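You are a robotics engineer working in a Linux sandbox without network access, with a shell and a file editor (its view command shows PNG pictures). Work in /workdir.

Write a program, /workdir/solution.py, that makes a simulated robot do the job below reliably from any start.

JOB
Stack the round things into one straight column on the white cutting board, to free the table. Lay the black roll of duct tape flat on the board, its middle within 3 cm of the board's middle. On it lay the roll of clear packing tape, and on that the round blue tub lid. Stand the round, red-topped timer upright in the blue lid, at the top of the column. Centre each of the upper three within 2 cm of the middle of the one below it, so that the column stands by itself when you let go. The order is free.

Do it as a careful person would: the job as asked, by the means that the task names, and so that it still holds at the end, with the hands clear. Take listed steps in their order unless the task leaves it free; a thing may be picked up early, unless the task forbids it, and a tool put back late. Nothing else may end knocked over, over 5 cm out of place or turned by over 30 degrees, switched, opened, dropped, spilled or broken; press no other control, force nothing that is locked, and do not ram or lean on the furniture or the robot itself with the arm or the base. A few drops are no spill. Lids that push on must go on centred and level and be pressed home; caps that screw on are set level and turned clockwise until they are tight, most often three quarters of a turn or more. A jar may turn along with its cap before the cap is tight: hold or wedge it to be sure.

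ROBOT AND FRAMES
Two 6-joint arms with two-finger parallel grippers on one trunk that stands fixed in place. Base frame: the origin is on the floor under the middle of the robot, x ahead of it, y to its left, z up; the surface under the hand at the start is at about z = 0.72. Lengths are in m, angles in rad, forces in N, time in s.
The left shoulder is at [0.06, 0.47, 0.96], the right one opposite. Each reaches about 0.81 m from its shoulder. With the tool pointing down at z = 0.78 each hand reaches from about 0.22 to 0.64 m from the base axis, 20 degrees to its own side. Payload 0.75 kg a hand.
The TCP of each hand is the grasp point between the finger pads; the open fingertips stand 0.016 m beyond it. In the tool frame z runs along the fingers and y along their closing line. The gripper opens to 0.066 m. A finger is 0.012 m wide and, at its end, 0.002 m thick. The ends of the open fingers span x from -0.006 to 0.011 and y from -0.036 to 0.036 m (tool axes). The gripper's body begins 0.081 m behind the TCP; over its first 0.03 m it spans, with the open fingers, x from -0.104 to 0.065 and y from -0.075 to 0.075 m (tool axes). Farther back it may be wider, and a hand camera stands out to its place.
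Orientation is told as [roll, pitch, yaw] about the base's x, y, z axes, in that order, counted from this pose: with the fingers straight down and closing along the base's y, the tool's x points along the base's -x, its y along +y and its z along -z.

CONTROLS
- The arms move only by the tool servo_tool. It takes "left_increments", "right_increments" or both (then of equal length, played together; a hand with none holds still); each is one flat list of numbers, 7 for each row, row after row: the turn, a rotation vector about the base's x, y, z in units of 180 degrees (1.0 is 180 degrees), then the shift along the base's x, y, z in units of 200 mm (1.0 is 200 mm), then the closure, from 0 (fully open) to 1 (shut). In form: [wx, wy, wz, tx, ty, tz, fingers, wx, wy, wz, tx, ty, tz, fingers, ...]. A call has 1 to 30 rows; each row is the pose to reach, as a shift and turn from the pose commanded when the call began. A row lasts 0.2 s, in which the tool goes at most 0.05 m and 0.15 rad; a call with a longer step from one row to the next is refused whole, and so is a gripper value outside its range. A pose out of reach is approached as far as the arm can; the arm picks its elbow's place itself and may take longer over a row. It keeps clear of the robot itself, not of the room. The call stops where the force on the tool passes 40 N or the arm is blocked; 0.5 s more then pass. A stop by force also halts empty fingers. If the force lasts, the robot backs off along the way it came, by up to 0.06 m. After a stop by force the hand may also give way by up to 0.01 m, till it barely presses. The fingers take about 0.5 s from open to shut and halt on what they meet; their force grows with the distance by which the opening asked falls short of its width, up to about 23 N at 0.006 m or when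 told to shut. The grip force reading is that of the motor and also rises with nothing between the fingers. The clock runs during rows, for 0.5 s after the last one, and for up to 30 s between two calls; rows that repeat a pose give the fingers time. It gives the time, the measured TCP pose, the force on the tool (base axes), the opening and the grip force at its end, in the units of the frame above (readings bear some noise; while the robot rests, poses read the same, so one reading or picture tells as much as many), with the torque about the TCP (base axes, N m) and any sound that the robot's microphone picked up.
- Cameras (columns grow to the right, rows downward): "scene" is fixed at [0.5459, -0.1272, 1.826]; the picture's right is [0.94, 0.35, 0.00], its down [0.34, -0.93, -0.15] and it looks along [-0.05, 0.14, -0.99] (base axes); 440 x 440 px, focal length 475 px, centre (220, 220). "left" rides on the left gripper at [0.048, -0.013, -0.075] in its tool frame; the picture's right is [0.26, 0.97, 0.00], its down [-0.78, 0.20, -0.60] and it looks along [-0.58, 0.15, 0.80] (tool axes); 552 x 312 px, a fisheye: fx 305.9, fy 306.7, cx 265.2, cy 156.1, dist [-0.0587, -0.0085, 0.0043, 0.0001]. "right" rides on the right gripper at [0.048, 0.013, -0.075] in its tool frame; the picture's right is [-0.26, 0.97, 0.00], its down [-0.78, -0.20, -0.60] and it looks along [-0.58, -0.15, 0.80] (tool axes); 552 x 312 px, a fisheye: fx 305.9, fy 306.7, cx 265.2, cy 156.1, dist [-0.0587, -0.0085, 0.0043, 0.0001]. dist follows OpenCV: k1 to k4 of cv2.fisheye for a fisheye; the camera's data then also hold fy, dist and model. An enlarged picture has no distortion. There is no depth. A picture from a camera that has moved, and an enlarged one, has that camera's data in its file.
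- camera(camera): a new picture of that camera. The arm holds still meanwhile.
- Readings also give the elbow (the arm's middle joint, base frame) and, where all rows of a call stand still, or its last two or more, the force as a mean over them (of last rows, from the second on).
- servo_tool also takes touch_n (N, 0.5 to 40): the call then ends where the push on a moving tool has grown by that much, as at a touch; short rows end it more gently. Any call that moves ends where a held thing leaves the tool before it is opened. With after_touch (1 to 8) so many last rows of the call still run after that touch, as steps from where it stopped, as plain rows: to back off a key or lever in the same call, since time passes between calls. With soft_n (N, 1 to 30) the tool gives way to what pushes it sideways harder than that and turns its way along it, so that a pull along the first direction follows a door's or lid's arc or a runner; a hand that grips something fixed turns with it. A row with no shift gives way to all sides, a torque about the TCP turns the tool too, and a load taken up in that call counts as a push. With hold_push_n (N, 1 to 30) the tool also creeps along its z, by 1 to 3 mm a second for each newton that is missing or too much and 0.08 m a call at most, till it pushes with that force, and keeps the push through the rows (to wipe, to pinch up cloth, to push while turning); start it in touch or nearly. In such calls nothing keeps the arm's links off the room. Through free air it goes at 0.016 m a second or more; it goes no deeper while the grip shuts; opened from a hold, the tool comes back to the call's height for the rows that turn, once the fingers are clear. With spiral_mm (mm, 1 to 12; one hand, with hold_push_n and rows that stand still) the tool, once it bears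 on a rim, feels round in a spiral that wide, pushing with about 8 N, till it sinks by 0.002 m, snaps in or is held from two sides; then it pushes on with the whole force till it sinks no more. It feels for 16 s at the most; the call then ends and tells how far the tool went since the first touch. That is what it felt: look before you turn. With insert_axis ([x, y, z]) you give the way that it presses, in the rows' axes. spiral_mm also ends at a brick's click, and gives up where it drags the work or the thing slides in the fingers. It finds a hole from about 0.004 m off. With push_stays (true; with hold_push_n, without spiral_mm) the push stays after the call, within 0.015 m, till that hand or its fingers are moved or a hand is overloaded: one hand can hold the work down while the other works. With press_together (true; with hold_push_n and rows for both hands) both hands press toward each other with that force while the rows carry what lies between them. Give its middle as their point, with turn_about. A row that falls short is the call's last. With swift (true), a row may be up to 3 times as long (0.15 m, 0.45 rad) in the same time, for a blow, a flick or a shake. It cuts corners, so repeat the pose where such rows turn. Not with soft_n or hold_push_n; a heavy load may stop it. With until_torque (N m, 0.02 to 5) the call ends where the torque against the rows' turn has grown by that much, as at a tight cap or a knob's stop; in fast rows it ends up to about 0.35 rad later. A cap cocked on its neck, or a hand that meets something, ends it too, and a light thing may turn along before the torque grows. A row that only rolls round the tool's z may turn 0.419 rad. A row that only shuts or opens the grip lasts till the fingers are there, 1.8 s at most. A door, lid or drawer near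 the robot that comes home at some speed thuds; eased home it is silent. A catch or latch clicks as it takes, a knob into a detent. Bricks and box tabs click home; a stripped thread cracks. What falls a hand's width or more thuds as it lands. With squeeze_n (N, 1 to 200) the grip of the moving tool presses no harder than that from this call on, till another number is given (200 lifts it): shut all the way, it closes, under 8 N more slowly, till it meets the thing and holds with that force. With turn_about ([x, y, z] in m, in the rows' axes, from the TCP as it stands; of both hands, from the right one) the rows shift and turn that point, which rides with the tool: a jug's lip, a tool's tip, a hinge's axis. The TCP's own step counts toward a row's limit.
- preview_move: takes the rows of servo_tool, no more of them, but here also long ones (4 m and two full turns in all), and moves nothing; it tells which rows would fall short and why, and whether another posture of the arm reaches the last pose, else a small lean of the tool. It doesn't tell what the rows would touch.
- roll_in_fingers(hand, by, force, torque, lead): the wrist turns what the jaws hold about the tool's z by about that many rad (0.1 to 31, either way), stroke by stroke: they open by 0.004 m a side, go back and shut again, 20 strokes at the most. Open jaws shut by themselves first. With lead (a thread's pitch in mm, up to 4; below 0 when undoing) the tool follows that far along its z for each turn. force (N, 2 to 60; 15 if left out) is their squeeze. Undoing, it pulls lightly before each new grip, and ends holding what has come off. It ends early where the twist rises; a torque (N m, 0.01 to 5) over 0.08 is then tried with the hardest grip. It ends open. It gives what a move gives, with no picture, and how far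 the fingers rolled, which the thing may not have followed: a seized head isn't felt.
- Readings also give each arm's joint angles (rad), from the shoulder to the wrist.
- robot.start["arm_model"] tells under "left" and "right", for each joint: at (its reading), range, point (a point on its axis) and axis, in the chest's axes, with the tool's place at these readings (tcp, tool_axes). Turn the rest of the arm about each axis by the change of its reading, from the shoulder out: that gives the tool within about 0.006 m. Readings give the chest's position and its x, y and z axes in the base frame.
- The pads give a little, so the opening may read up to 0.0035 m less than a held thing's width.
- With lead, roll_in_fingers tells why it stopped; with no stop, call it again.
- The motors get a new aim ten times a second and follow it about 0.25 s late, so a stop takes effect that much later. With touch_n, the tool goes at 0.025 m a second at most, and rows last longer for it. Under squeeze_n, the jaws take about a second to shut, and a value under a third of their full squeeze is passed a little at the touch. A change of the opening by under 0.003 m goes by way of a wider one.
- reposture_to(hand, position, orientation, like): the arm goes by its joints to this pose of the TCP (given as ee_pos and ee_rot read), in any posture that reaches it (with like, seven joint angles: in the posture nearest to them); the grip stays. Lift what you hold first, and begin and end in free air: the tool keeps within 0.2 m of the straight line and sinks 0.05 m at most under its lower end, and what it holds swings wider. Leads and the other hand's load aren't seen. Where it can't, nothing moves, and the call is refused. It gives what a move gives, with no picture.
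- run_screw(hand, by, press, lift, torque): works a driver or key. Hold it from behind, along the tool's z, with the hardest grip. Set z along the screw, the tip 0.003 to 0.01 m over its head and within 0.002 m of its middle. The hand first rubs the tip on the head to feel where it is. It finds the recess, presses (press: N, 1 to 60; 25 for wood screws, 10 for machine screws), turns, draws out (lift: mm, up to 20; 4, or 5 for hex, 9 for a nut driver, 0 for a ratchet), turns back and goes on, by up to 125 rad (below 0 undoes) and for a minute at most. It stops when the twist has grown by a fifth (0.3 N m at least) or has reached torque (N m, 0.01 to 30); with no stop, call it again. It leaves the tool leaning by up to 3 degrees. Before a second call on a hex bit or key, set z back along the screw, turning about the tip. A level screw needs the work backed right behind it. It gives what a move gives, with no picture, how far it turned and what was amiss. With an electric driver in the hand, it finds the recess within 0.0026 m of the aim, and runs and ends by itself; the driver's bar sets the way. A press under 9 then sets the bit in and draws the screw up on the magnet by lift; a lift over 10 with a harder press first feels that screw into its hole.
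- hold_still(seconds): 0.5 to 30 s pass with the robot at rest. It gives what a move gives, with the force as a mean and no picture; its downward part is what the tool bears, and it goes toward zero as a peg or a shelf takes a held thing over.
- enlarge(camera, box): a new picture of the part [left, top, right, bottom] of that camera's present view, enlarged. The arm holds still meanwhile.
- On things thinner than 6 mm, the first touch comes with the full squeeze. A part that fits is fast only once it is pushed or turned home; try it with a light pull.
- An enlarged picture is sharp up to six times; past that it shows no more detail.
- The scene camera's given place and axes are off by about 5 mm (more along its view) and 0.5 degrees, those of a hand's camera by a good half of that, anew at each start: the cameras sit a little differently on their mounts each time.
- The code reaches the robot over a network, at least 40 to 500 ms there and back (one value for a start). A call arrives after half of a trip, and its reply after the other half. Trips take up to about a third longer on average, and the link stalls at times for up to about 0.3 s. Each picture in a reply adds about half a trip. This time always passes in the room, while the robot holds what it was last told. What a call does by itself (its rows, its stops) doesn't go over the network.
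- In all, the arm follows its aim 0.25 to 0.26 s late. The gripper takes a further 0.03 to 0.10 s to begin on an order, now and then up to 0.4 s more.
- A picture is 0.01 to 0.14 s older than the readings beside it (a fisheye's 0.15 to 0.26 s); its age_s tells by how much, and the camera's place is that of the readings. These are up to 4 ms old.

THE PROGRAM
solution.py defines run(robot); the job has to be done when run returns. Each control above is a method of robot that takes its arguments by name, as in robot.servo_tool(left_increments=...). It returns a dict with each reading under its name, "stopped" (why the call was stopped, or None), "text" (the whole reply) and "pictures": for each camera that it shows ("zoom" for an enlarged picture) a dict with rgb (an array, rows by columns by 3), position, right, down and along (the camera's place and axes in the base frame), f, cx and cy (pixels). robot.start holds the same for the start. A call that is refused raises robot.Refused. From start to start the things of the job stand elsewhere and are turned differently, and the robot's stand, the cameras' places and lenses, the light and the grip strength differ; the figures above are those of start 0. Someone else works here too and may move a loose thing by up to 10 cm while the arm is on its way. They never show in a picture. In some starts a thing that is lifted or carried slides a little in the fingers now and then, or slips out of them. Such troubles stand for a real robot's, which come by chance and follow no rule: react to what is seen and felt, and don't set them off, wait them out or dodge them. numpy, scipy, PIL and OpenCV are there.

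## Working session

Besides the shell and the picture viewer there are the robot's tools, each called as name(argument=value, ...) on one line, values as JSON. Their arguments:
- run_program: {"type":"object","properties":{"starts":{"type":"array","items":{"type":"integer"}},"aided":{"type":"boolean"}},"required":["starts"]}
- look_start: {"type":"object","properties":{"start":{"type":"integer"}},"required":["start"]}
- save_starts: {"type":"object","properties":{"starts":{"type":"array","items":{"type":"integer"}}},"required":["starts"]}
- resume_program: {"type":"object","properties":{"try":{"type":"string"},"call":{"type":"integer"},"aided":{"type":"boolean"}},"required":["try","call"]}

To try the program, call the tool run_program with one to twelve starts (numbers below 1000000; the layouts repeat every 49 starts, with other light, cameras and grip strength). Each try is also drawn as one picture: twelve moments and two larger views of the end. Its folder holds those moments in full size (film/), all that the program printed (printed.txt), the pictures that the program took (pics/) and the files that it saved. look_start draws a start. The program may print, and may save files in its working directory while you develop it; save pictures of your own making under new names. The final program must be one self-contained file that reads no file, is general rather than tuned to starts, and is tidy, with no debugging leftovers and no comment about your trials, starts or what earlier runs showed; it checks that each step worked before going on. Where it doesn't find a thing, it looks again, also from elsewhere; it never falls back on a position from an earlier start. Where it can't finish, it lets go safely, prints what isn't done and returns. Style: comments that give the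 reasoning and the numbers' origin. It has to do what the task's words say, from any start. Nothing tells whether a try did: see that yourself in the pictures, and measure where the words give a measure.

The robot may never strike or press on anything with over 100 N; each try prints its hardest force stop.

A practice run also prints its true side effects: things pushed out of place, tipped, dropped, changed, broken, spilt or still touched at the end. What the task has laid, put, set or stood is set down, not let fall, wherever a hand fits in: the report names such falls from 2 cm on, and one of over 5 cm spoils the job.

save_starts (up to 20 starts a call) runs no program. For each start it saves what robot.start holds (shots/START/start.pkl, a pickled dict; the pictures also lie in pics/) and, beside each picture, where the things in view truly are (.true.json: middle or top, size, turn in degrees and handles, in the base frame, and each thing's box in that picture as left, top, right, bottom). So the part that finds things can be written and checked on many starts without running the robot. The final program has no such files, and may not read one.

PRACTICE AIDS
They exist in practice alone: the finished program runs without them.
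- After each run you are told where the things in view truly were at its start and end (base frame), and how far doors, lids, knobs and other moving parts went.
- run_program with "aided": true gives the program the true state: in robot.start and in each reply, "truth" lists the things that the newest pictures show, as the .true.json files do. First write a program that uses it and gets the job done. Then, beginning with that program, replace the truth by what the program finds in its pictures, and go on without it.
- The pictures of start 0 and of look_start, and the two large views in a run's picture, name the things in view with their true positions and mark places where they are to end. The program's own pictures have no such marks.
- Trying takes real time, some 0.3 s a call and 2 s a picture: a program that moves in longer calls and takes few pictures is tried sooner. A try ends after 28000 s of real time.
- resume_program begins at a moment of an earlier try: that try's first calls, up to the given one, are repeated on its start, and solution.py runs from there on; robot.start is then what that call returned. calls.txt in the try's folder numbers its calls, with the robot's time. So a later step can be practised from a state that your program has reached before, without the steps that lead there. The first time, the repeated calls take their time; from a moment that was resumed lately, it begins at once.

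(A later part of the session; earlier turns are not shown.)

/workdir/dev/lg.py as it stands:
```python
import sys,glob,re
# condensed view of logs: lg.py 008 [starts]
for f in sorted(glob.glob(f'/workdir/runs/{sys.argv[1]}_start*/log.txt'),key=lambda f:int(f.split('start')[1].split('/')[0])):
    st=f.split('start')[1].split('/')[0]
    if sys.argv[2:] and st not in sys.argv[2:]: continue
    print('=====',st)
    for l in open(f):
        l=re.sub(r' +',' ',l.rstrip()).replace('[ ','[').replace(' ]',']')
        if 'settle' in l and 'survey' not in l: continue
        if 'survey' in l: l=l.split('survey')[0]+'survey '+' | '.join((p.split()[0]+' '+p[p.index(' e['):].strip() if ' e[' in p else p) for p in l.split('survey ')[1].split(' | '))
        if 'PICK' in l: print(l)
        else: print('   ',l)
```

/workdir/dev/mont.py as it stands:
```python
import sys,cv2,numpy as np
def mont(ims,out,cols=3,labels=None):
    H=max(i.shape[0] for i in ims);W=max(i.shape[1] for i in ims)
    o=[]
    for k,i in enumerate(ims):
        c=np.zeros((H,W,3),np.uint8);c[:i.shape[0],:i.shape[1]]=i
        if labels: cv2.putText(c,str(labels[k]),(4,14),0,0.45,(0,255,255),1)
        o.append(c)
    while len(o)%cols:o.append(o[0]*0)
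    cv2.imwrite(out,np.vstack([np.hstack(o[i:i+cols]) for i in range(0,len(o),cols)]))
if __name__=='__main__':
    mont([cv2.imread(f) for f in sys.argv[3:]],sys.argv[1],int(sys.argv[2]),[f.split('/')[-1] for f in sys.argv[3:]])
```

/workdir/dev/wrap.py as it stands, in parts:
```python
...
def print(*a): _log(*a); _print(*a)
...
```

run_program(starts=[101010,123457,234568,345679,456781,567892,678903,789014,890125,901236,135791,246802])

```text
start 101010: the program ran to its end; ended at 401 s after 225 calls; force stops 0; side effects: none; picture: runs/033_start101010/film.png
truly, at the start (base frame, m): duct tape middle [0.592, 0.327, 0.744], turned 166.0 degrees; cutting board top [0.448, -0.039, 0.731], turned 93.0 degrees; packing tape roll middle [0.391, 0.342, 0.744], turned -139.0 degrees; tub lid middle [0.673, -0.339, 0.729], turned -45.0 degrees; kitchen timer middle [0.496, -0.351, 0.737], turned 25.0 degrees; loose tape end middle [0.462, 0.349, 0.744], turned to 0.0 degrees (shut -12.0, open 100.0); cutting board middle [0.448, -0.039, 0.726], turned 93.0 degrees; steel ruler middle [0.456, 0.201, 0.721], turned -179.0 degrees; tape strip middle [0.594, 0.423, 0.72], turned -110.0 degrees; timer dial middle [0.496, -0.351, 0.768], turned to 0.0 degrees (shut 0.0, open 355.0)
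truly, at the end (base frame, m): duct tape middle [0.448, -0.043, 0.755], turned 127.0 degrees; cutting board top [0.448, -0.039, 0.731], turned 93.0 degrees; packing tape roll middle [0.448, -0.044, 0.803], turned 109.0 degrees; tub lid middle [0.442, -0.041, 0.836], turned -7.0 degrees; kitchen timer middle [0.442, -0.043, 0.849], turned 60.0 degrees; tape machine lever middle [0.418, -0.695, 0.833], turned to -0.0 degrees (shut 0.0, open 65.0); tape machine cover middle [0.363, -0.605, 0.799], turned to -0.0 degrees (shut 0.0, open 105.0); glue gun switch middle [0.412, -0.828, 0.83], slid to 0.0 (shut 0.0, open 0.007); glue stick in the gun middle [0.383, -0.877, 0.825], slid to 0.0 (shut 0.0, open 0.055); hot glue gun middle [0.428, -0.8, 0.774], turned 60.0 degrees; tape machine middle [0.408, -0.605, 0.76], turned -90.0 degrees; glue gun trigger middle [0.422, -0.81, 0.763], turned to -0.0 degrees (shut 0.0, open 20.0); pencil middle [0.43, -0.465, 0.724], turned 7.0 degrees; hot glue gun plug middle [0.41, -1.078, 0.86], turned -180.0 degrees; hot glue gun cord middle [0.407, -1.0, 0.744]; five-cornered cardboard offcut middle [0.505, -0.916, 0.722], turned -78.0 degrees
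truly, parts that move: loose tape end turns from -12 (shut) to 100 (open) degrees: 0 at the start, -0.4 to 0 on the way, -0.3 at the end; timer dial turns from 0 (shut) to 355 (open) degrees: 0 at the start, 0 to 0 on the way, 0 at the end; tape machine lever turns from 0 (shut) to 65 (open) degrees: -0 at the start, -0 to -0 on the way, -0 at the end; tape machine cover turns from 0 (shut) to 105 (open) degrees: -0 at the start, -0 to -0 on the way, -0 at the end; glue gun switch slides from 0 (shut) to 7 (open) mm: 0 at the start, 0 to 0 on the way, 0 at the end; glue gun trigger turns from 0 (shut) to 20 (open) degrees: -0 at the start, -0 to -0 on the way, -0 at the end; bend of the front tape strip turns from 0 (shut) to 100 (open) degrees: -0.2 at the start, -0.2 to -0.2 on the way, -0.2 at the end; end of the front tape strip turns from 0 (shut) to 150 (open) degrees: -0.1 at the start, -0.1 to -0.1 on the way, -0.1 at the end
Looking again after this: the left hand's camera does not show the duct tape where it was.
Looking again after this: stopped in row 13 (left hand): the held thing left the tool; the commanded pose is now the measured one.
Looking again after this: stopped in row 12 (left hand): the held thing left the tool; the commanded pose is now the measured one.
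Looking again after this: stopped in row 8 (left hand): the held thing left the tool; the commanded pose is now the measured one.
The column stands.

start 123457: the program ran to its end; ended at 276 s after 145 calls; force stops 0; side effects: none; picture: runs/033_start123457/film.png
truly, at the start (base frame, m): duct tape middle [0.67, 0.31, 0.744], turned 58.0 degrees; cutting board top [0.479, -0.015, 0.731], turned -88.0 degrees; packing tape roll middle [0.341, 0.353, 0.744], turned -159.0 degrees; tub lid middle [0.545, -0.271, 0.729], turned 90.0 degrees; kitchen timer middle [0.414, -0.388, 0.737], turned -134.0 degrees; loose tape end middle [0.41, 0.336, 0.744], turned to 0.0 degrees (shut -12.0, open 100.0); cutting board middle [0.479, -0.015, 0.726], turned -88.0 degrees; steel ruler middle [0.456, 0.192, 0.721], turned -179.0 degrees; timer dial middle [0.414, -0.388, 0.768], turned to 0.0 degrees (shut 0.0, open 355.0)
truly, at the end (base frame, m): duct tape middle [0.477, -0.017, 0.755], turned 33.0 degrees; cutting board top [0.479, -0.015, 0.731], turned -87.0 degrees; packing tape roll middle [0.476, -0.021, 0.803], turned 94.0 degrees; tub lid middle [0.482, -0.017, 0.836], turned 118.0 degrees; kitchen timer middle [0.481, -0.016, 0.849], turned -43.0 degrees; tape machine lever middle [0.418, -0.695, 0.833], turned to -0.0 degrees (shut 0.0, open 65.0); tape machine cover middle [0.363, -0.605, 0.799], turned to -0.0 degrees (shut 0.0, open 105.0); glue gun switch middle [0.412, -0.828, 0.83], slid to 0.0 (shut 0.0, open 0.007); glue stick in the gun middle [0.383, -0.877, 0.825], slid to 0.0 (shut 0.0, open 0.055); hot glue gun middle [0.428, -0.8, 0.774], turned 60.0 degrees; tape machine middle [0.408, -0.605, 0.76], turned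 -90.0 degrees; glue gun trigger middle [0.422, -0.81, 0.763], turned to -0.0 degrees (shut 0.0, open 20.0); pencil middle [0.43, -0.465, 0.724], turned 7.0 degrees; hot glue gun plug middle [0.41, -1.078, 0.86], turned -180.0 degrees; hot glue gun cord middle [0.407, -1.0, 0.744]; five-cornered cardboard offcut middle [0.505, -0.916, 0.722], turned -78.0 degrees
truly, parts that move: loose tape end turns from -12 (shut) to 100 (open) degrees: 0 at the start, -0.1 to 0 on the way, -0 at the end; timer dial turns from 0 (shut) to 355 (open) degrees: 0 at the start, 0 to 0 on the way, 0 at the end; tape machine lever turns from 0 (shut) to 65 (open) degrees: -0 at the start, -0 to -0 on the way, -0 at the end; tape machine cover turns from 0 (shut) to 105 (open) degrees: -0 at the start, -0 to -0 on the way, -0 at the end; glue gun switch slides from 0 (shut) to 7 (open) mm: 0 at the start, 0 to 0 on the way, 0 at the end; glue stick in the gun slides from 0 (shut) to 55 (open) mm: 0 at the start, 0 to 0 on the way, 0 at the end; glue gun trigger turns from 0 (shut) to 20 (open) degrees: -0 at the start, -0 to -0 on the way, -0 at the end; bend of the front tape strip turns from 0 (shut) to 100 (open) degrees: -0.2 at the start, -0.2 to -0.2 on the way, -0.2 at the end
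The column stands.

start 234568: the program ran to its end; ended at 261 s after 169 calls; force stops 0; side effects: none; picture: runs/033_start234568/film.png
truly, at the start (base frame, m): duct tape middle [0.686, 0.256, 0.744], turned -162.0 degrees; cutting board top [0.512, -0.03, 0.731], turned -89.0 degrees; packing tape roll middle [0.358, 0.31, 0.744], turned 23.0 degrees; tub lid middle [0.684, -0.307, 0.729], turned 177.0 degrees; kitchen timer middle [0.514, -0.319, 0.737], turned 87.0 degrees; tape strip middle [0.594, 0.422, 0.72], turned -110.0 degrees; steel ruler middle [0.425, 0.158, 0.721], turned -180.0 degrees; loose tape end middle [0.288, 0.324, 0.744], turned to -0.0 degrees (shut -12.0, open 100.0); cutting board middle [0.512, -0.03, 0.726], turned -89.0 degrees; timer dial middle [0.514, -0.319, 0.768], turned to 0.0 degrees (shut 0.0, open 355.0); three-cornered cardboard offcut middle [0.845, 0.27, 0.722], turned -82.0 degrees
truly, at the end (base frame, m): duct tape middle [0.512, -0.026, 0.755], turned -171.0 degrees; cutting board top [0.512, -0.03, 0.731], turned -89.0 degrees; packing tape roll middle [0.51, -0.028, 0.803], turned 90.0 degrees; tub lid middle [0.513, -0.021, 0.836], turned -146.0 degrees; kitchen timer middle [0.515, -0.02, 0.849], turned 72.0 degrees; tape machine lever middle [0.418, -0.695, 0.833], turned to -0.0 degrees (shut 0.0, open 65.0); tape machine cover middle [0.363, -0.605, 0.799], turned to -0.0 degrees (shut 0.0, open 105.0); glue gun switch middle [0.411, -0.828, 0.83], slid to 0.0 (shut 0.0, open 0.007); glue stick in the gun middle [0.383, -0.877, 0.825], slid to 0.0 (shut 0.0, open 0.055); hot glue gun middle [0.428, -0.8, 0.774], turned 60.0 degrees; tape machine middle [0.408, -0.605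, 0.76], turned -90.0 degrees; glue gun trigger middle [0.422, -0.81, 0.763], turned to -0.0 degrees (shut 0.0, open 20.0); pencil middle [0.43, -0.465, 0.724], turned 7.0 degrees; hot glue gun plug middle [0.41, -1.078, 0.86], turned 180.0 degrees; hot glue gun cord middle [0.407, -1.0, 0.744]; five-cornered cardboard offcut middle [0.505, -0.916, 0.722], turned -78.0 degrees
truly, parts that move: loose tape end turns from -12 (shut) to 100 (open) degrees: -0 at the start, -1.2 to -0 on the way, -1.2 at the end; timer dial turns from 0 (shut) to 355 (open) degrees: 0 at the start, 0 to 0.8 on the way, 0.8 at the end; tape machine lever turns from 0 (shut) to 65 (open) degrees: -0 at the start, -0 to -0 on the way, -0 at the end; tape machine cover turns from 0 (shut) to 105 (open) degrees: -0 at the start, -0 to -0 on the way, -0 at the end; glue gun switch slides from 0 (shut) to 7 (open) mm: 0 at the start, 0 to 0 on the way, 0 at the end; glue stick in the gun slides from 0 (shut) to 55 (open) mm: 0 at the start, 0 to 0 on the way, 0 at the end; glue gun trigger turns from 0 (shut) to 20 (open) degrees: -0 at the start, -0 to -0 on the way, -0 at the end; bend of the front tape strip turns from 0 (shut) to 100 (open) degrees: -0.2 at the start, -0.2 to -0.2 on the way, -0.2 at the end
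Looking again after this: stopped in row 8 (left hand): the held thing left the tool; the commanded pose is now the measured one.
The column stands.

start 345679: the program ran to its end; ended at 264 s after 156 calls; force stops 0; side effects: none; picture: runs/033_start345679/film.png
truly, at the start (base frame, m): duct tape middle [0.537, 0.363, 0.744], turned -88.0 degrees; cutting board top [0.448, 0.002, 0.731], turned -88.0 degrees; packing tape roll middle [0.33, 0.299, 0.744], turned 86.0 degrees; tub lid middle [0.642, -0.294, 0.729], turned 28.0 degrees; kitchen timer middle [0.427, -0.334, 0.737], turned 111.0 degrees; cutting board middle [0.448, 0.002, 0.726], turned -88.0 degrees; loose tape end middle [0.285, 0.244, 0.744], turned to 0.0 degrees (shut -12.0, open 100.0); steel ruler middle [0.425, 0.208, 0.721], turned -180.0 degrees; timer dial middle [0.427, -0.334, 0.768], turned to 0.0 degrees (shut 0.0, open 355.0); pencil middle [0.43, -0.415, 0.724], turned 7.0 degrees
truly, at the end (base frame, m): duct tape middle [0.446, 0.005, 0.755], turned -112.0 degrees; packing tape roll middle [0.445, 0.002, 0.803], turned 133.0 degrees; tub lid middle [0.446, -0.001, 0.836], turned 69.0 degrees; kitchen timer middle [0.448, 0.004, 0.849], turned 178.0 degrees; tape machine lever middle [0.418, -0.645, 0.833], turned to -0.0 degrees (shut 0.0, open 65.0); glue gun switch middle [0.411, -0.778, 0.83], slid to 0.0 (shut 0.0, open 0.007); glue stick in the gun middle [0.383, -0.827, 0.825], slid to 0.0 (shut 0.0, open 0.055); tape machine cover middle [0.363, -0.555, 0.799], turned to -0.0 degrees (shut 0.0, open 105.0); hot glue gun middle [0.428, -0.75, 0.774], turned 60.0 degrees; glue gun trigger middle [0.422, -0.76, 0.763], turned to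 -0.0 degrees (shut 0.0, open 20.0); tape machine middle [0.408, -0.555, 0.76], turned -90.0 degrees; hot glue gun plug middle [0.41, -1.028, 0.86], turned 180.0 degrees; hot glue gun cord middle [0.407, -0.95, 0.744]; five-cornered cardboard offcut middle [0.505, -0.866, 0.722], turned -78.0 degrees; pencil middle [0.43, -0.415, 0.724], turned 7.0 degrees; cardboard patch middle [0.6, -0.712, 0.722], turned -5.0 degrees
truly, parts that move: loose tape end turns from -12 (shut) to 100 (open) degrees: 0 at the start, 0 to 0.9 on the way, 0.9 at the end; timer dial turns from 0 (shut) to 355 (open) degrees: 0 at the start, 0 to 0 on the way, 0 at the end; tape machine lever turns from 0 (shut) to 65 (open) degrees: -0 at the start, -0 to -0 on the way, -0 at the end; glue gun switch slides from 0 (shut) to 7 (open) mm: 0 at the start, 0 to 0 on the way, 0 at the end; glue stick in the gun slides from 0 (shut) to 55 (open) mm: 0 at the start, 0 to 0 on the way, 0 at the end; tape machine cover turns from 0 (shut) to 105 (open) degrees: -0 at the start, -0 to -0 on the way, -0 at the end; glue gun trigger turns from 0 (shut) to 20 (open) degrees: -0 at the start, -0 to -0 on the way, -0 at the end; end of the front tape strip turns from 0 (shut) to 150 (open) degrees: -0.1 at the start, -0.1 to -0.1 on the way, -0.1 at the end
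The column stands.

start 456781: the program ran to its end; ended at 329 s after 181 calls; force stops 0; side effects: none; picture: runs/033_start456781/film.png
truly, at the start (base frame, m): duct tape middle [0.696, 0.288, 0.744], turned 23.0 degrees; cutting board top [0.518, -0.048, 0.731], turned -88.0 degrees; packing tape roll middle [0.373, 0.262, 0.744], turned -38.0 degrees; tub lid middle [0.684, -0.336, 0.729], turned 166.0 degrees; kitchen timer middle [0.481, -0.346, 0.737], turned -136.0 degrees; cutting board middle [0.518, -0.048, 0.726], turned -88.0 degrees; timer dial middle [0.481, -0.346, 0.768], turned to 0.0 degrees (shut 0.0, open 355.0); steel ruler middle [0.495, 0.158, 0.721], turned -179.0 degrees
truly, at the end (base frame, m): duct tape middle [0.514, -0.056, 0.755], turned -22.0 degrees; packing tape roll middle [0.516, -0.055, 0.803], turned -28.0 degrees; tub lid middle [0.518, -0.05, 0.836], turned -175.0 degrees; kitchen timer middle [0.52, -0.051, 0.849], turned -147.0 degrees; tape machine lever middle [0.418, -0.695, 0.833], turned to -0.0 degrees (shut 0.0, open 65.0); tape machine cover middle [0.363, -0.605, 0.799], turned to -0.0 degrees (shut 0.0, open 105.0); glue gun switch middle [0.412, -0.828, 0.83], slid to 0.0 (shut 0.0, open 0.007); glue stick in the gun middle [0.383, -0.877, 0.825], slid to 0.0 (shut 0.0, open 0.055); hot glue gun middle [0.428, -0.8, 0.774], turned 60.0 degrees; tape machine middle [0.408, -0.605, 0.76], turned -90.0 degrees; glue gun trigger middle [0.422, -0.81, 0.763], turned to -0.0 degrees (shut 0.0, open 20.0); pencil middle [0.43, -0.465, 0.724], turned 7.0 degrees; hot glue gun plug middle [0.41, -1.078, 0.86], turned -180.0 degrees; hot glue gun cord middle [0.407, -1.0, 0.744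]; five-cornered cardboard offcut middle [0.505, -0.916, 0.722], turned -78.0 degrees; cardboard patch middle [0.6, -0.762, 0.722], turned -5.0 degrees
truly, parts that move: timer dial turns from 0 (shut) to 355 (open) degrees: 0 at the start, 0 to 0 on the way, 0 at the end; tape machine lever turns from 0 (shut) to 65 (open) degrees: -0 at the start, -0 to -0 on the way, -0 at the end; tape machine cover turns from 0 (shut) to 105 (open) degrees: -0 at the start, -0 to -0 on the way, -0 at the end; glue gun switch slides from 0 (shut) to 7 (open) mm: 0 at the start, 0 to 0 on the way, 0 at the end; glue stick in the gun slides from 0 (shut) to 55 (open) mm: 0 at the start, 0 to 0 on the way, 0 at the end; glue gun trigger turns from 0 (shut) to 20 (open) degrees: -0 at the start, -0 to -0 on the way, -0 at the end; loose tape end turns from -12 (shut) to 100 (open) degrees: 0 at the start, -12 to 0.5 on the way, -12 at the end; bend of the front tape strip turns from 0 (shut) to 100 (open) degrees: -0.2 at the start, -0.2 to -0.2 on the way, -0.2 at the end
The column stands.

start 567892: the program ran to its end; ended at 310 s after 175 calls; force stops 0; side effects: none; picture: runs/033_start567892/film.png
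truly, at the start (base frame, m): duct tape middle [0.615, 0.315, 0.744], turned -176.0 degrees; cutting board top [0.479, -0.004, 0.731], turned -88.0 degrees; packing tape roll middle [0.393, 0.326, 0.744], turned -136.0 degrees; tub lid middle [0.609, -0.338, 0.729], turned 1.0 degrees; kitchen timer middle [0.404, -0.334, 0.737], turned -124.0 degrees; cutting board middle [0.479, -0.004, 0.726], turned -88.0 degrees; timer dial middle [0.404, -0.334, 0.768], turned to 0.0 degrees (shut 0.0, open 355.0); steel ruler middle [0.456, 0.203, 0.721], turned -180.0 degrees; pencil middle [0.43, -0.465, 0.724], turned 7.0 degrees
truly, at the end (base frame, m): duct tape middle [0.473, -0.001, 0.755], turned -139.0 degrees; cutting board top [0.479, -0.004, 0.731], turned -88.0 degrees; packing tape roll middle [0.474, -0.004, 0.803], turned 124.0 degrees; tub lid middle [0.471, 0.002, 0.836], turned 30.0 degrees; kitchen timer middle [0.476, 0.007, 0.849], turned -147.0 degrees; tape machine lever middle [0.418, -0.695, 0.833], turned to -0.0 degrees (shut 0.0, open 65.0); tape machine cover middle [0.363, -0.605, 0.799], turned to -0.0 degrees (shut 0.0, open 105.0); glue gun switch middle [0.411, -0.828, 0.83], slid to 0.0 (shut 0.0, open 0.007); glue stick in the gun middle [0.383, -0.877, 0.825], slid to 0.0 (shut 0.0, open 0.055); hot glue gun middle [0.428, -0.8, 0.774], turned 60.0 degrees; tape machine middle [0.408, -0.605, 0.76], turned -90.0 degrees; glue gun trigger middle [0.422, -0.81, 0.763], turned to -0.0 degrees (shut 0.0, open 20.0); pencil middle [0.43, -0.465, 0.724], turned 7.0 degrees; hot glue gun plug middle [0.41, -1.078, 0.86], turned 180.0 degrees; hot glue gun cord middle [0.407, -1.0, 0.744]; five-cornered cardboard offcut middle [0.505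, -0.916, 0.722], turned -78.0 degrees
truly, parts that move: timer dial turns from 0 (shut) to 355 (open) degrees: 0 at the start, 0 to 0 on the way, 0 at the end; tape machine lever turns from 0 (shut) to 65 (open) degrees: -0 at the start, -0 to -0 on the way, -0 at the end; tape machine cover turns from 0 (shut) to 105 (open) degrees: -0 at the start, -0 to -0 on the way, -0 at the end; glue gun trigger turns from 0 (shut) to 20 (open) degrees: -0 at the start, -0 to -0 on the way, -0 at the end; loose tape end turns from -12 (shut) to 100 (open) degrees: 0 at the start, -0.2 to 0 on the way, -0.2 at the end; end of the front tape strip turns from 0 (shut) to 150 (open) degrees: -0.1 at the start, -0.1 to -0.1 on the way, -0.1 at the end; bend of the front tape strip turns from 0 (shut) to 100 (open) degrees: -0.2 at the start, -0.2 to -0.2 on the way, -0.2 at the end; end of the middle tape strip turns from 0 (shut) to 150 (open) degrees: -24 at the start, -24 to -24 on the way, -24 at the end
Looking again after this: stopped in row 8 (left hand): the held thing left the tool; the commanded pose is now the measured one.
The column stands.

start 678903: the program ran to its end; ended at 236 s after 159 calls; force stops 0; side effects: none; picture: runs/033_start678903/film.png
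truly, at the start (base frame, m): duct tape middle [0.659, 0.292, 0.744], turned -89.0 degrees; cutting board top [0.479, -0.056, 0.731], turned -88.0 degrees; packing tape roll middle [0.473, 0.236, 0.744], turned 14.0 degrees; tub lid middle [0.614, -0.314, 0.729], turned -79.0 degrees; kitchen timer middle [0.422, -0.325, 0.737], turned 180.0 degrees; cutting board middle [0.479, -0.056, 0.726], turned -88.0 degrees; timer dial middle [0.422, -0.325, 0.768], turned to 0.0 degrees (shut 0.0, open 355.0); pencil middle [0.43, -0.415, 0.724], turned 7.0 degrees; steel ruler middle [0.456, 0.151, 0.721], turned -179.0 degrees; cardboard strip middle [0.575, -0.435, 0.722], turned 3.0 degrees
truly, at the end (base frame, m): duct tape middle [0.48, -0.057, 0.755], turned -118.0 degrees; cutting board top [0.479, -0.056, 0.731], turned -87.0 degrees; packing tape roll middle [0.476, -0.053, 0.803], turned 64.0 degrees; tub lid middle [0.476, -0.053, 0.836], turned -73.0 degrees; kitchen timer middle [0.48, -0.044, 0.849], turned -158.0 degrees; tape machine lever middle [0.418, -0.645, 0.833], turned to -0.0 degrees (shut 0.0, open 65.0); glue gun switch middle [0.412, -0.778, 0.83], slid to 0.0 (shut 0.0, open 0.007); glue stick in the gun middle [0.383, -0.827, 0.825], slid to 0.0 (shut 0.0, open 0.055); tape machine cover middle [0.363, -0.555, 0.799], turned to -0.0 degrees (shut 0.0, open 105.0); hot glue gun middle [0.428, -0.75, 0.774], turned 60.0 degrees; glue gun trigger middle [0.422, -0.76, 0.763], turned to -0.0 degrees (shut 0.0, open 20.0); tape machine middle [0.408, -0.555, 0.76], turned -90.0 degrees; hot glue gun plug middle [0.41, -1.028, 0.86], turned -180.0 degrees; hot glue gun cord middle [0.407, -0.95, 0.744]; five-cornered cardboard offcut middle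 [0.505, -0.866, 0.722], turned -78.0 degrees; pencil middle [0.43, -0.415, 0.724], turned 7.0 degrees
truly, parts that move: timer dial turns from 0 (shut) to 355 (open) degrees: 0 at the start, 0 to 0 on the way, 0 at the end; tape machine lever turns from 0 (shut) to 65 (open) degrees: -0 at the start, -0 to -0 on the way, -0 at the end; tape machine cover turns from 0 (shut) to 105 (open) degrees: -0 at the start, -0 to -0 on the way, -0 at the end; glue gun trigger turns from 0 (shut) to 20 (open) degrees: -0 at the start, -0 to -0 on the way, -0 at the end; loose tape end turns from -12 (shut) to 100 (open) degrees: 0 at the start, -1.4 to 0 on the way, -1.3 at the end; end of the front tape strip turns from 0 (shut) to 150 (open) degrees: -0.1 at the start, -0.1 to -0.1 on the way, -0.1 at the end; end of the middle tape strip turns from 0 (shut) to 150 (open) degrees: -24 at the start, -24 to -24 on the way, -24 at the end; bend of the front tape strip turns from 0 (shut) to 100 (open) degrees: -0.2 at the start, -0.2 to -0.2 on the way, -0.2 at the end
The column stands.

start 789014: the program ran to its end; ended at 367 s after 218 calls; force stops 0; side effects: none; picture: runs/033_start789014/film.png
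truly, at the start (base frame, m): duct tape middle [0.473, 0.248, 0.744], turned -80.0 degrees; cutting board top [0.449, -0.142, 0.731], turned 95.0 degrees; packing tape roll middle [0.338, 0.2, 0.744], turned -94.0 degrees; tub lid middle [0.648, -0.4, 0.729], turned -175.0 degrees; kitchen timer middle [0.418, -0.375, 0.737], turned -95.0 degrees; loose tape end middle [0.383, 0.255, 0.744], turned to 0.0 degrees (shut -12.0, open 100.0); steel ruler middle [0.456, 0.058, 0.721], turned -179.0 degrees; timer dial middle [0.418, -0.375, 0.768], turned to 0.0 degrees (shut 0.0, open 355.0); cutting board middle [0.449, -0.142, 0.726], turned 95.0 degrees; pencil middle [0.43, -0.465, 0.724], turned 7.0 degrees
truly, at the end (base frame, m): duct tape middle [0.447, -0.141, 0.755], turned -144.0 degrees; packing tape roll middle [0.448, -0.139, 0.803], turned -100.0 degrees; tub lid middle [0.451, -0.136, 0.836], turned -157.0 degrees; kitchen timer middle [0.455, -0.133, 0.849], turned -71.0 degrees; tape machine lever middle [0.418, -0.695, 0.833], turned to -0.0 degrees (shut 0.0, open 65.0); tape machine cover middle [0.363, -0.605, 0.799], turned to -0.0 degrees (shut 0.0, open 105.0); glue gun switch middle [0.412, -0.828, 0.83], slid to 0.0 (shut 0.0, open 0.007); glue stick in the gun middle [0.383, -0.877, 0.825], slid to 0.0 (shut 0.0, open 0.055); hot glue gun middle [0.428, -0.8, 0.774], turned 60.0 degrees; tape machine middle [0.408, -0.605, 0.76], turned -90.0 degrees; glue gun trigger middle [0.422, -0.81, 0.763], turned to -0.0 degrees (shut 0.0, open 20.0); pencil middle [0.43, -0.465, 0.724], turned 7.0 degrees; hot glue gun cord middle [0.407, -1.0, 0.744]; hot glue gun plug middle [0.41, -1.078, 0.86], turned -180.0 degrees; five-cornered cardboard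 offcut middle [0.505, -0.916, 0.722], turned -78.0 degrees; cardboard patch middle [0.6, -0.762, 0.722], turned -5.0 degrees
truly, parts that move: loose tape end turns from -12 (shut) to 100 (open) degrees: 0 at the start, -0.1 to 0.1 on the way, -0.1 at the end; timer dial turns from 0 (shut) to 355 (open) degrees: 0 at the start, 0 to 0 on the way, 0 at the end; tape machine lever turns from 0 (shut) to 65 (open) degrees: -0 at the start, -0 to -0 on the way, -0 at the end; tape machine cover turns from 0 (shut) to 105 (open) degrees: -0 at the start, -0 to -0 on the way, -0 at the end; glue stick in the gun slides from 0 (shut) to 55 (open) mm: 0 at the start, 0 to 0 on the way, 0 at the end; glue gun trigger turns from 0 (shut) to 20 (open) degrees: -0 at the start, -0 to -0 on the way, -0 at the end; end of the front tape strip turns from 0 (shut) to 150 (open) degrees: -0.1 at the start, -0.1 to -0.1 on the way, -0.1 at the end; glue gun switch slides from 0 (shut) to 7 (open) mm: 0 at the start, 0 to 0 on the way, 0 at the end
The column stands.

start 890125: the program ran to its end; ended at 246 s after 168 calls; force stops 0; side effects: none; picture: runs/033_start890125/film.png
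truly, at the start (base frame, m): duct tape middle [0.724, 0.356, 0.744], turned 157.0 degrees; cutting board top [0.47, 0.049, 0.731], turned 92.0 degrees; packing tape roll middle [0.323, 0.36, 0.744], turned -175.0 degrees; tub lid middle [0.519, -0.316, 0.729], turned 169.0 degrees; kitchen timer middle [0.371, -0.226, 0.737], turned -143.0 degrees; loose tape end middle [0.384, 0.324, 0.744], turned to 0.0 degrees (shut -12.0, open 100.0); steel ruler middle [0.456, 0.251, 0.721], turned -179.0 degrees; timer dial middle [0.371, -0.226, 0.768], turned to 0.0 degrees (shut 0.0, open 355.0); cutting board middle [0.47, 0.049, 0.726], turned 92.0 degrees
truly, at the end (base frame, m): duct tape middle [0.466, 0.048, 0.755], turned 122.0 degrees; packing tape roll middle [0.467, 0.043, 0.803], turned -155.0 degrees; tub lid middle [0.471, 0.049, 0.836], turned 153.0 degrees; kitchen timer middle [0.472, 0.051, 0.849], turned -75.0 degrees; tape machine lever middle [0.418, -0.645, 0.833], turned to -0.0 degrees (shut 0.0, open 65.0); glue gun switch middle [0.412, -0.778, 0.83], slid to 0.0 (shut 0.0, open 0.007); glue stick in the gun middle [0.383, -0.827, 0.825], slid to 0.0 (shut 0.0, open 0.055); tape machine cover middle [0.363, -0.555, 0.799], turned to -0.0 degrees (shut 0.0, open 105.0); hot glue gun middle [0.428, -0.75, 0.774], turned 60.0 degrees; glue gun trigger middle [0.422, -0.76, 0.763], turned to -0.0 degrees (shut 0.0, open 20.0); tape machine middle [0.408, -0.555, 0.76], turned -90.0 degrees; hot glue gun plug middle [0.41, -1.028, 0.86], turned -180.0 degrees; hot glue gun cord middle [0.407, -0.95, 0.744]; five-cornered cardboard offcut middle [0.505, -0.866, 0.722], turned -78.0 degrees; pencil middle [0.43, -0.415, 0.724], turned 7.0 degrees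; cardboard patch middle [0.6, -0.712, 0.722], turned -5.0 degrees
truly, parts that move: loose tape end turns from -12 (shut) to 100 (open) degrees: 0 at the start, -1.1 to 0 on the way, -1.1 at the end; timer dial turns from 0 (shut) to 355 (open) degrees: 0 at the start, 0 to 0 on the way, 0 at the end; tape machine lever turns from 0 (shut) to 65 (open) degrees: -0 at the start, -0 to -0 on the way, -0 at the end; glue gun switch slides from 0 (shut) to 7 (open) mm: 0 at the start, 0 to 0 on the way, 0 at the end; glue stick in the gun slides from 0 (shut) to 55 (open) mm: 0 at the start, 0 to 0 on the way, 0 at the end; tape machine cover turns from 0 (shut) to 105 (open) degrees: -0 at the start, -0 to -0 on the way, -0 at the end; glue gun trigger turns from 0 (shut) to 20 (open) degrees: -0 at the start, -0 to -0 on the way, -0 at the end; end of the middle tape strip turns from 0 (shut) to 150 (open) degrees: -24 at the start, -24 to -24 on the way, -24 at the end
Looking again after this: the left hand's camera does not show the duct tape where it was.
The column stands.

start 901236: the program ran to its end; ended at 273 s after 175 calls; force stops 0; side effects: none; picture: runs/033_start901236/film.png
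truly, at the start (base frame, m): duct tape middle [0.535, 0.399, 0.744], turned 174.0 degrees; cutting board top [0.556, -0.013, 0.731], turned -87.0 degrees; packing tape roll middle [0.375, 0.384, 0.744], turned 44.0 degrees; tub lid middle [0.624, -0.305, 0.729], turned -34.0 degrees; kitchen timer middle [0.382, -0.31, 0.737], turned 169.0 degrees; loose tape end middle [0.305, 0.373, 0.744], turned to 0.0 degrees (shut -12.0, open 100.0); steel ruler middle [0.481, 0.208, 0.721], turned -180.0 degrees; timer dial middle [0.382, -0.31, 0.768], turned to 0.0 degrees (shut 0.0, open 355.0); cutting board middle [0.556, -0.013, 0.726], turned -87.0 degrees; pencil middle [0.48, -0.415, 0.724], turned 7.0 degrees
truly, at the end (base frame, m): duct tape middle [0.563, -0.002, 0.755], turned -133.0 degrees; cutting board top [0.556, -0.013, 0.731], turned -87.0 degrees; packing tape roll middle [0.556, -0.002, 0.803], turned 111.0 degrees; tub lid middle [0.56, -0.006, 0.836], turned -51.0 degrees; kitchen timer middle [0.558, -0.005, 0.849], turned 173.0 degrees; tape machine lever middle [0.468, -0.645, 0.833], turned to -0.0 degrees (shut 0.0, open 65.0); glue gun switch middle [0.461, -0.778, 0.83], slid to 0.0 (shut 0.0, open 0.007); glue stick in the gun middle [0.433, -0.827, 0.825], slid to 0.0 (shut 0.0, open 0.055); tape machine cover middle [0.413, -0.555, 0.799], turned to -0.0 degrees (shut 0.0, open 105.0); hot glue gun middle [0.478, -0.75, 0.774], turned 60.0 degrees; glue gun trigger middle [0.472, -0.76, 0.763], turned to -0.0 degrees (shut 0.0, open 20.0); tape machine middle [0.458, -0.555, 0.76], turned -90.0 degrees; hot glue gun plug middle [0.46, -1.028, 0.86], turned 180.0 degrees; hot glue gun cord middle [0.457, -0.95, 0.744]; five-cornered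 cardboard offcut middle [0.555, -0.866, 0.722], turned -78.0 degrees; pencil middle [0.48, -0.415, 0.724], turned 7.0 degrees
truly, parts that move: loose tape end turns from -12 (shut) to 100 (open) degrees: 0 at the start, -3.5 to 0 on the way, -3.3 at the end; timer dial turns from 0 (shut) to 355 (open) degrees: 0 at the start, 0 to 0.3 on the way, 0.3 at the end; tape machine lever turns from 0 (shut) to 65 (open) degrees: -0 at the start, -0 to -0 on the way, -0 at the end; glue gun switch slides from 0 (shut) to 7 (open) mm: 0 at the start, 0 to 0 on the way, 0 at the end; glue stick in the gun slides from 0 (shut) to 55 (open) mm: 0 at the start, 0 to 0 on the way, 0 at the end; tape machine cover turns from 0 (shut) to 105 (open) degrees: -0 at the start, -0 to -0 on the way, -0 at the end; end of the front tape strip turns from 0 (shut) to 150 (open) degrees: -0.1 at the start, -0.1 to -0.1 on the way, -0.1 at the end; end of the middle tape strip turns from 0 (shut) to 150 (open) degrees: -24 at the start, -24 to -24 on the way, -24 at the end
Looking again after this: stopped in row 13 (right hand): the held thing left the tool; the commanded pose is now the measured one.
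The column stands.

start 135791: the program ran to its end; ended at 418 s after 232 calls; force stops 0; side effects: none; picture: runs/033_start135791/film.png
truly, at the start (base frame, m): duct tape middle [0.617, 0.272, 0.744], turned -88.0 degrees; cutting board top [0.479, -0.178, 0.731], turned -88.0 degrees; packing tape roll middle [0.359, 0.144, 0.744], turned -150.0 degrees; tub lid middle [0.609, -0.429, 0.729], turned -165.0 degrees; kitchen timer middle [0.385, -0.407, 0.737], turned -91.0 degrees; cutting board middle [0.479, -0.178, 0.726], turned -88.0 degrees; loose tape end middle [0.43, 0.138, 0.744], turned to 0.0 degrees (shut -12.0, open 100.0); steel ruler middle [0.456, 0.029, 0.721], turned -180.0 degrees; timer dial middle [0.385, -0.407, 0.768], turned to 0.0 degrees (shut 0.0, open 355.0); pencil middle [0.43, -0.515, 0.724], turned 7.0 degrees
truly, at the end (base frame, m): duct tape middle [0.473, -0.181, 0.755], turned -173.0 degrees; packing tape roll middle [0.474, -0.181, 0.803], turned -154.0 degrees; tub lid middle [0.479, -0.179, 0.836], turned -173.0 degrees; kitchen timer middle [0.483, -0.175, 0.849], turned -64.0 degrees; tape machine cover middle [0.363, -0.655, 0.799], turned to -0.0 degrees (shut 0.0, open 105.0); tape machine lever middle [0.418, -0.745, 0.833], turned to -0.0 degrees (shut 0.0, open 65.0); glue gun switch middle [0.411, -0.878, 0.83], slid to 0.0 (shut 0.0, open 0.007); tape machine middle [0.408, -0.655, 0.76], turned -90.0 degrees; glue stick in the gun middle [0.383, -0.927, 0.825], slid to 0.0 (shut 0.0, open 0.055); hot glue gun middle [0.428, -0.85, 0.774], turned 60.0 degrees; glue gun trigger middle [0.422, -0.86, 0.763], turned to -0.0 degrees (shut 0.0, open 20.0); pencil middle [0.43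, -0.515, 0.724], turned 7.0 degrees; marker pen middle [0.615, -0.731, 0.729], turned -55.0 degrees; cardboard strip middle [0.575, -0.535, 0.722], turned 3.0 degrees; cardboard patch middle [0.6, -0.812, 0.722], turned -5.0 degrees
truly, parts that move: loose tape end turns from -12 (shut) to 100 (open) degrees: 0 at the start, -0.7 to 0 on the way, -0.6 at the end; timer dial turns from 0 (shut) to 355 (open) degrees: 0 at the start, 0 to 0 on the way, 0 at the end; tape machine cover turns from 0 (shut) to 105 (open) degrees: -0 at the start, -0 to -0 on the way, -0 at the end; tape machine lever turns from 0 (shut) to 65 (open) degrees: -0 at the start, -0 to -0 on the way, -0 at the end; glue stick in the gun slides from 0 (shut) to 55 (open) mm: 0 at the start, 0 to 0 on the way, 0 at the end; glue gun trigger turns from 0 (shut) to 20 (open) degrees: -0 at the start, -0 to -0 on the way, -0 at the end; bend of the front tape strip turns from 0 (shut) to 100 (open) degrees: -0.2 at the start, -0.2 to -0.2 on the way, -0.2 at the end; end of the front tape strip turns from 0 (shut) to 150 (open) degrees: -0.1 at the start, -0.1 to -0.1 on the way, -0.1 at the end
Looking again after this: the left hand's camera does not show the duct tape where it was.
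The column stands.

start 246802: the program ran to its end; ended at 231 s after 141 calls; force stops 0; side effects: none; picture: runs/033_start246802/film.png
truly, at the start (base frame, m): duct tape middle [0.56, 0.296, 0.744], turned -72.0 degrees; cutting board top [0.491, -0.041, 0.731], turned 86.0 degrees; packing tape roll middle [0.383, 0.353, 0.744], turned -162.0 degrees; tub lid middle [0.558, -0.378, 0.729], turned -177.0 degrees; kitchen timer middle [0.361, -0.324, 0.737], turned -157.0 degrees; loose tape end middle [0.451, 0.332, 0.744], turned to 0.0 degrees (shut -12.0, open 100.0); steel ruler middle [0.419, 0.158, 0.721], turned -179.0 degrees; cutting board middle [0.491, -0.041, 0.726], turned 86.0 degrees; timer dial middle [0.361, -0.324, 0.768], turned to 0.0 degrees (shut 0.0, open 355.0); pencil middle [0.43, -0.465, 0.724], turned 7.0 degrees
truly, at the end (base frame, m): duct tape middle [0.489, -0.049, 0.755], turned -51.0 degrees; packing tape roll middle [0.487, -0.047, 0.803], turned 81.0 degrees; tub lid middle [0.493, -0.043, 0.836], turned -133.0 degrees; kitchen timer middle [0.49, -0.046, 0.849], turned -87.0 degrees; tape machine lever middle [0.418, -0.695, 0.833], turned to -0.0 degrees (shut 0.0, open 65.0); tape machine cover middle [0.363, -0.605, 0.799], turned to -0.0 degrees (shut 0.0, open 105.0); glue gun switch middle [0.412, -0.828, 0.83], slid to 0.0 (shut 0.0, open 0.007); glue stick in the gun middle [0.383, -0.877, 0.825], slid to 0.0 (shut 0.0, open 0.055); hot glue gun middle [0.428, -0.8, 0.774], turned 60.0 degrees; tape machine middle [0.408, -0.605, 0.76], turned -90.0 degrees; glue gun trigger middle [0.422, -0.81, 0.763], turned to -0.0 degrees (shut 0.0, open 20.0); pencil middle [0.43, -0.465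, 0.724], turned 7.0 degrees; hot glue gun plug middle [0.41, -1.078, 0.86], turned -180.0 degrees; hot glue gun cord middle [0.407, -1.0, 0.744]; five-cornered cardboard offcut middle [0.505, -0.916, 0.722], turned -78.0 degrees; cardboard patch middle [0.6, -0.762, 0.722], turned -5.0 degrees
truly, parts that move: loose tape end turns from -12 (shut) to 100 (open) degrees: 0 at the start, -0.5 to 0 on the way, -0.1 at the end; timer dial turns from 0 (shut) to 355 (open) degrees: 0 at the start, 0 to 0.4 on the way, 0.4 at the end; tape machine lever turns from 0 (shut) to 65 (open) degrees: -0 at the start, -0 to -0 on the way, -0 at the end; tape machine cover turns from 0 (shut) to 105 (open) degrees: -0 at the start, -0 to -0 on the way, -0 at the end; glue gun switch slides from 0 (shut) to 7 (open) mm: 0 at the start, 0 to 0 on the way, 0 at the end; glue gun trigger turns from 0 (shut) to 20 (open) degrees: -0 at the start, -0 to -0 on the way, -0 at the end; end of the front tape strip turns from 0 (shut) to 150 (open) degrees: -0.1 at the start, -0.1 to -0.1 on the way, -0.1 at the end; end of the middle tape strip turns from 0 (shut) to 150 (open) degrees: -24 at the start, -24 to -24 on the way, -24 at the end
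The column stands.
```

```bash
cd /workdir/dev && python - <<'E'
import numpy as np
D={101010:[(448,-39),(448,-43),(448,-44),(442,-41),(442,-43)],123457:[(479,-15),(477,-17),(476,-21),(482,-17),(481,-16)],
234568:[(512,-30),(512,-26),(510,-28),(513,-21),(515,-20)],345679:[(448,2),(446,5),(445,2),(446,-1),(448,4)],
456781:[(518,-48),(514,-56),(516,-55),(518,-50),(520,-51)],567892:[(479,-4),(473,-1),(474,-4),(471,2),(476,7)],
678903:[(479,-56),(480,-57),(476,-53),(476,-53),(480,-44)],789014:[(449,-142),(447,-141),(448,-139),(451,-136),(455,-133)],
890125:[(470,49),(466,48),(467,43),(471,49),(472,51)],901236:[(556,-13),(563,-2),(556,-2),(560,-6),(558,-5)],
135791:[(479,-178),(473,-181),(474,-181),(479,-179),(483,-175)],246802:[(491,-41),(489,-49),(487,-47),(493,-43),(490,-46)]}
o=np.array([np.linalg.norm(np.diff(v,axis=0),axis=1) for v in D.values()]); print('max offsets mm',o.max(0).round())
E
python lg.py 032 22 | sed -n '1,10p' | cut -c1-250; grep -m2 survey /workdir/runs/032_start22/log.txt | cut -c1-130;  python lg.py 032 343043 | sed -n '/PICK timer/,+7p' | head -9 | cut -c1-200; grep survey /workdir/runs/032_start343043/log.txt | sed 's/.*| time/time/' | cut -c1-60
grep -h "left the tool" /workdir/runs/0{12,13,14,23,25,26,28,29}_*/printed.txt | sed 's/.*row \([0-9]*\).*/\1/' | sort -n | tr '\n' ' '
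```

```text
max offsets mm [13.  7.  8. 10.]
===== 22
    [7 9] survey duct e[-2.2 12.5 0.] l0/0 off356 | pack e[-4.4 12.8 0.] l1/0 off191 | tub e[-6.1 7.3 0.] l0/0 off641 | time e[-7. 8.9 0.] l1/0 off267 | board [571. 20.]
[7 9] PICK duct tape left cost 0.28 tilt 0.60 side 1 h -0.35->-0.44 [648.8 377.5 720.] -> [566.3 30.9 731.5] want [9.6 48. 35.7]
    [9 26] sight d [2.8 -11.8 -0.6] e [0.6 0.7 -0.6]
    [14 33] sight d [0.8 3.3 0.7] e [1.3 4.1 0.1]
    [19 42] gripped w 22.3 tcp-true [4.3 51.6 35.5] F 32.0
    [21 44] droop 0.5 w 22.3 tcp-true [4.3 51.8 34.8] tilt 1
    [22 47] STOP stopped in row 8 (left hand): the held thing left the tool; the commanded pose is now the measured one
    [22 47] Looking again after this: stopped in row 8 (left hand): the held thing left the tool; the commanded pose is now the measured one.
    [29 55] survey duct e[-2.7 12.3 0.] l0/0 off355 | pack e[-4.4 12.9 0.] l1/0 off196 | tub e[-5.9 7.4 0.] l1/0 off641 | time e[-7. 8.8 0.] l1/0 off267 | board [571. 20.]
[  7     9] survey duct [648.8 377.5 720. ] e[-2.2 12.5  0. ] l0/0 off356 | pack [470.6 307.8 720. ] e[-4.4 12.8  0. ] l1/0 off191
[ 29    55] survey duct [655.3 374.3 720. ] e[-2.7 12.3  0. ] l0/0 off355 | pack [470.6 307.9 720. ] e[-4.4 12.9  0. ] l1/0 off196
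[118 209] PICK timer right cost 0.60 tilt 0.60 side 0 h 1.31->0.79 [460.7 -313.6 720.] -> [519.6 7.1 831.5] want [0. 0. 33.7]
    [120 217] sight d [0.7 2. -6.2] e [-1. 5.4 -6.2]
    [124 222] sight d [-3. -1. 4.9] e [-4. 4.4 -1.3]
    [126 225] sight d [1.7 2.5 -1.1] e [-2.3 6.9 -2.3]
    [130 233] gripped w 60.7 tcp-true [6.8 3.5 32.1] F 23.1
    [132 234] droop 10.0 (kept) w 60.7 tcp-true [7.3 3.4 31.3] tilt 1
    [133 238] STOP stopped in row 10 (right hand): the held thing left the tool; the commanded pose is now the measured one
    [133 238] Looking again after this: stopped in row 10 (right hand): the held thing left the tool; the commanded pose is now the measured one.
[138 247] PICK timer right cost 0.55 tilt 0.60 side 0 h -0.44->0.79 [480.1 -274.5 720.] -> [519.7 7.1 831.5] want [0. 0. 33.7]
time [ 460.6 -313.6  720. ] e[-10.4  -6.6   0. ] l2/0 off172
time [ 460.7 -313.6  720. ] e[-10.3  -6.6   0. ] l2/0 off172
time [ 460.7 -313.6  720. ] e[-10.3  -6.6   0. ] l2/0 off172
time [ 460.7 -313.6  720. ] e[-10.3  -6.6   0. ] l2/0 off326
time [ 480.1 -274.5  720. ] e[-9.9 -6.5  0. ] l2/0 off284 | 
time [522.9  10.8 831.5] e[-7.1 -3.2 -0.5] l1/0 off4 | board
1 1 1 1 1 1 1 1 1 5 5 6 6 7 7 7 7 8 8 9 9 10 10 10 11 12 14 15 
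```

```bash
cd /workdir && python - <<'E'
import glob,sys,cv2,re
sys.path.insert(0,'dev')
from mont import mont
ims=[];lab=[]
for s in (101010,234568,567892,901236):
    fs=sorted(f for f in glob.glob(f'runs/033_start{s}/pics/*_scene.png') if '000_' not in f)
    for f in fs[:7]+[None]*(7-len(fs[:7])):
        im=cv2.resize(cv2.imread(f),(270,270)) if f else 0*ims[-1]
        ims.append(im);lab.append(f'{s} '+(f.split('/')[-1][:3] if f else ''))
mont(ims,'dev/a.png',7,lab)
E
```

```text
(no output)
```

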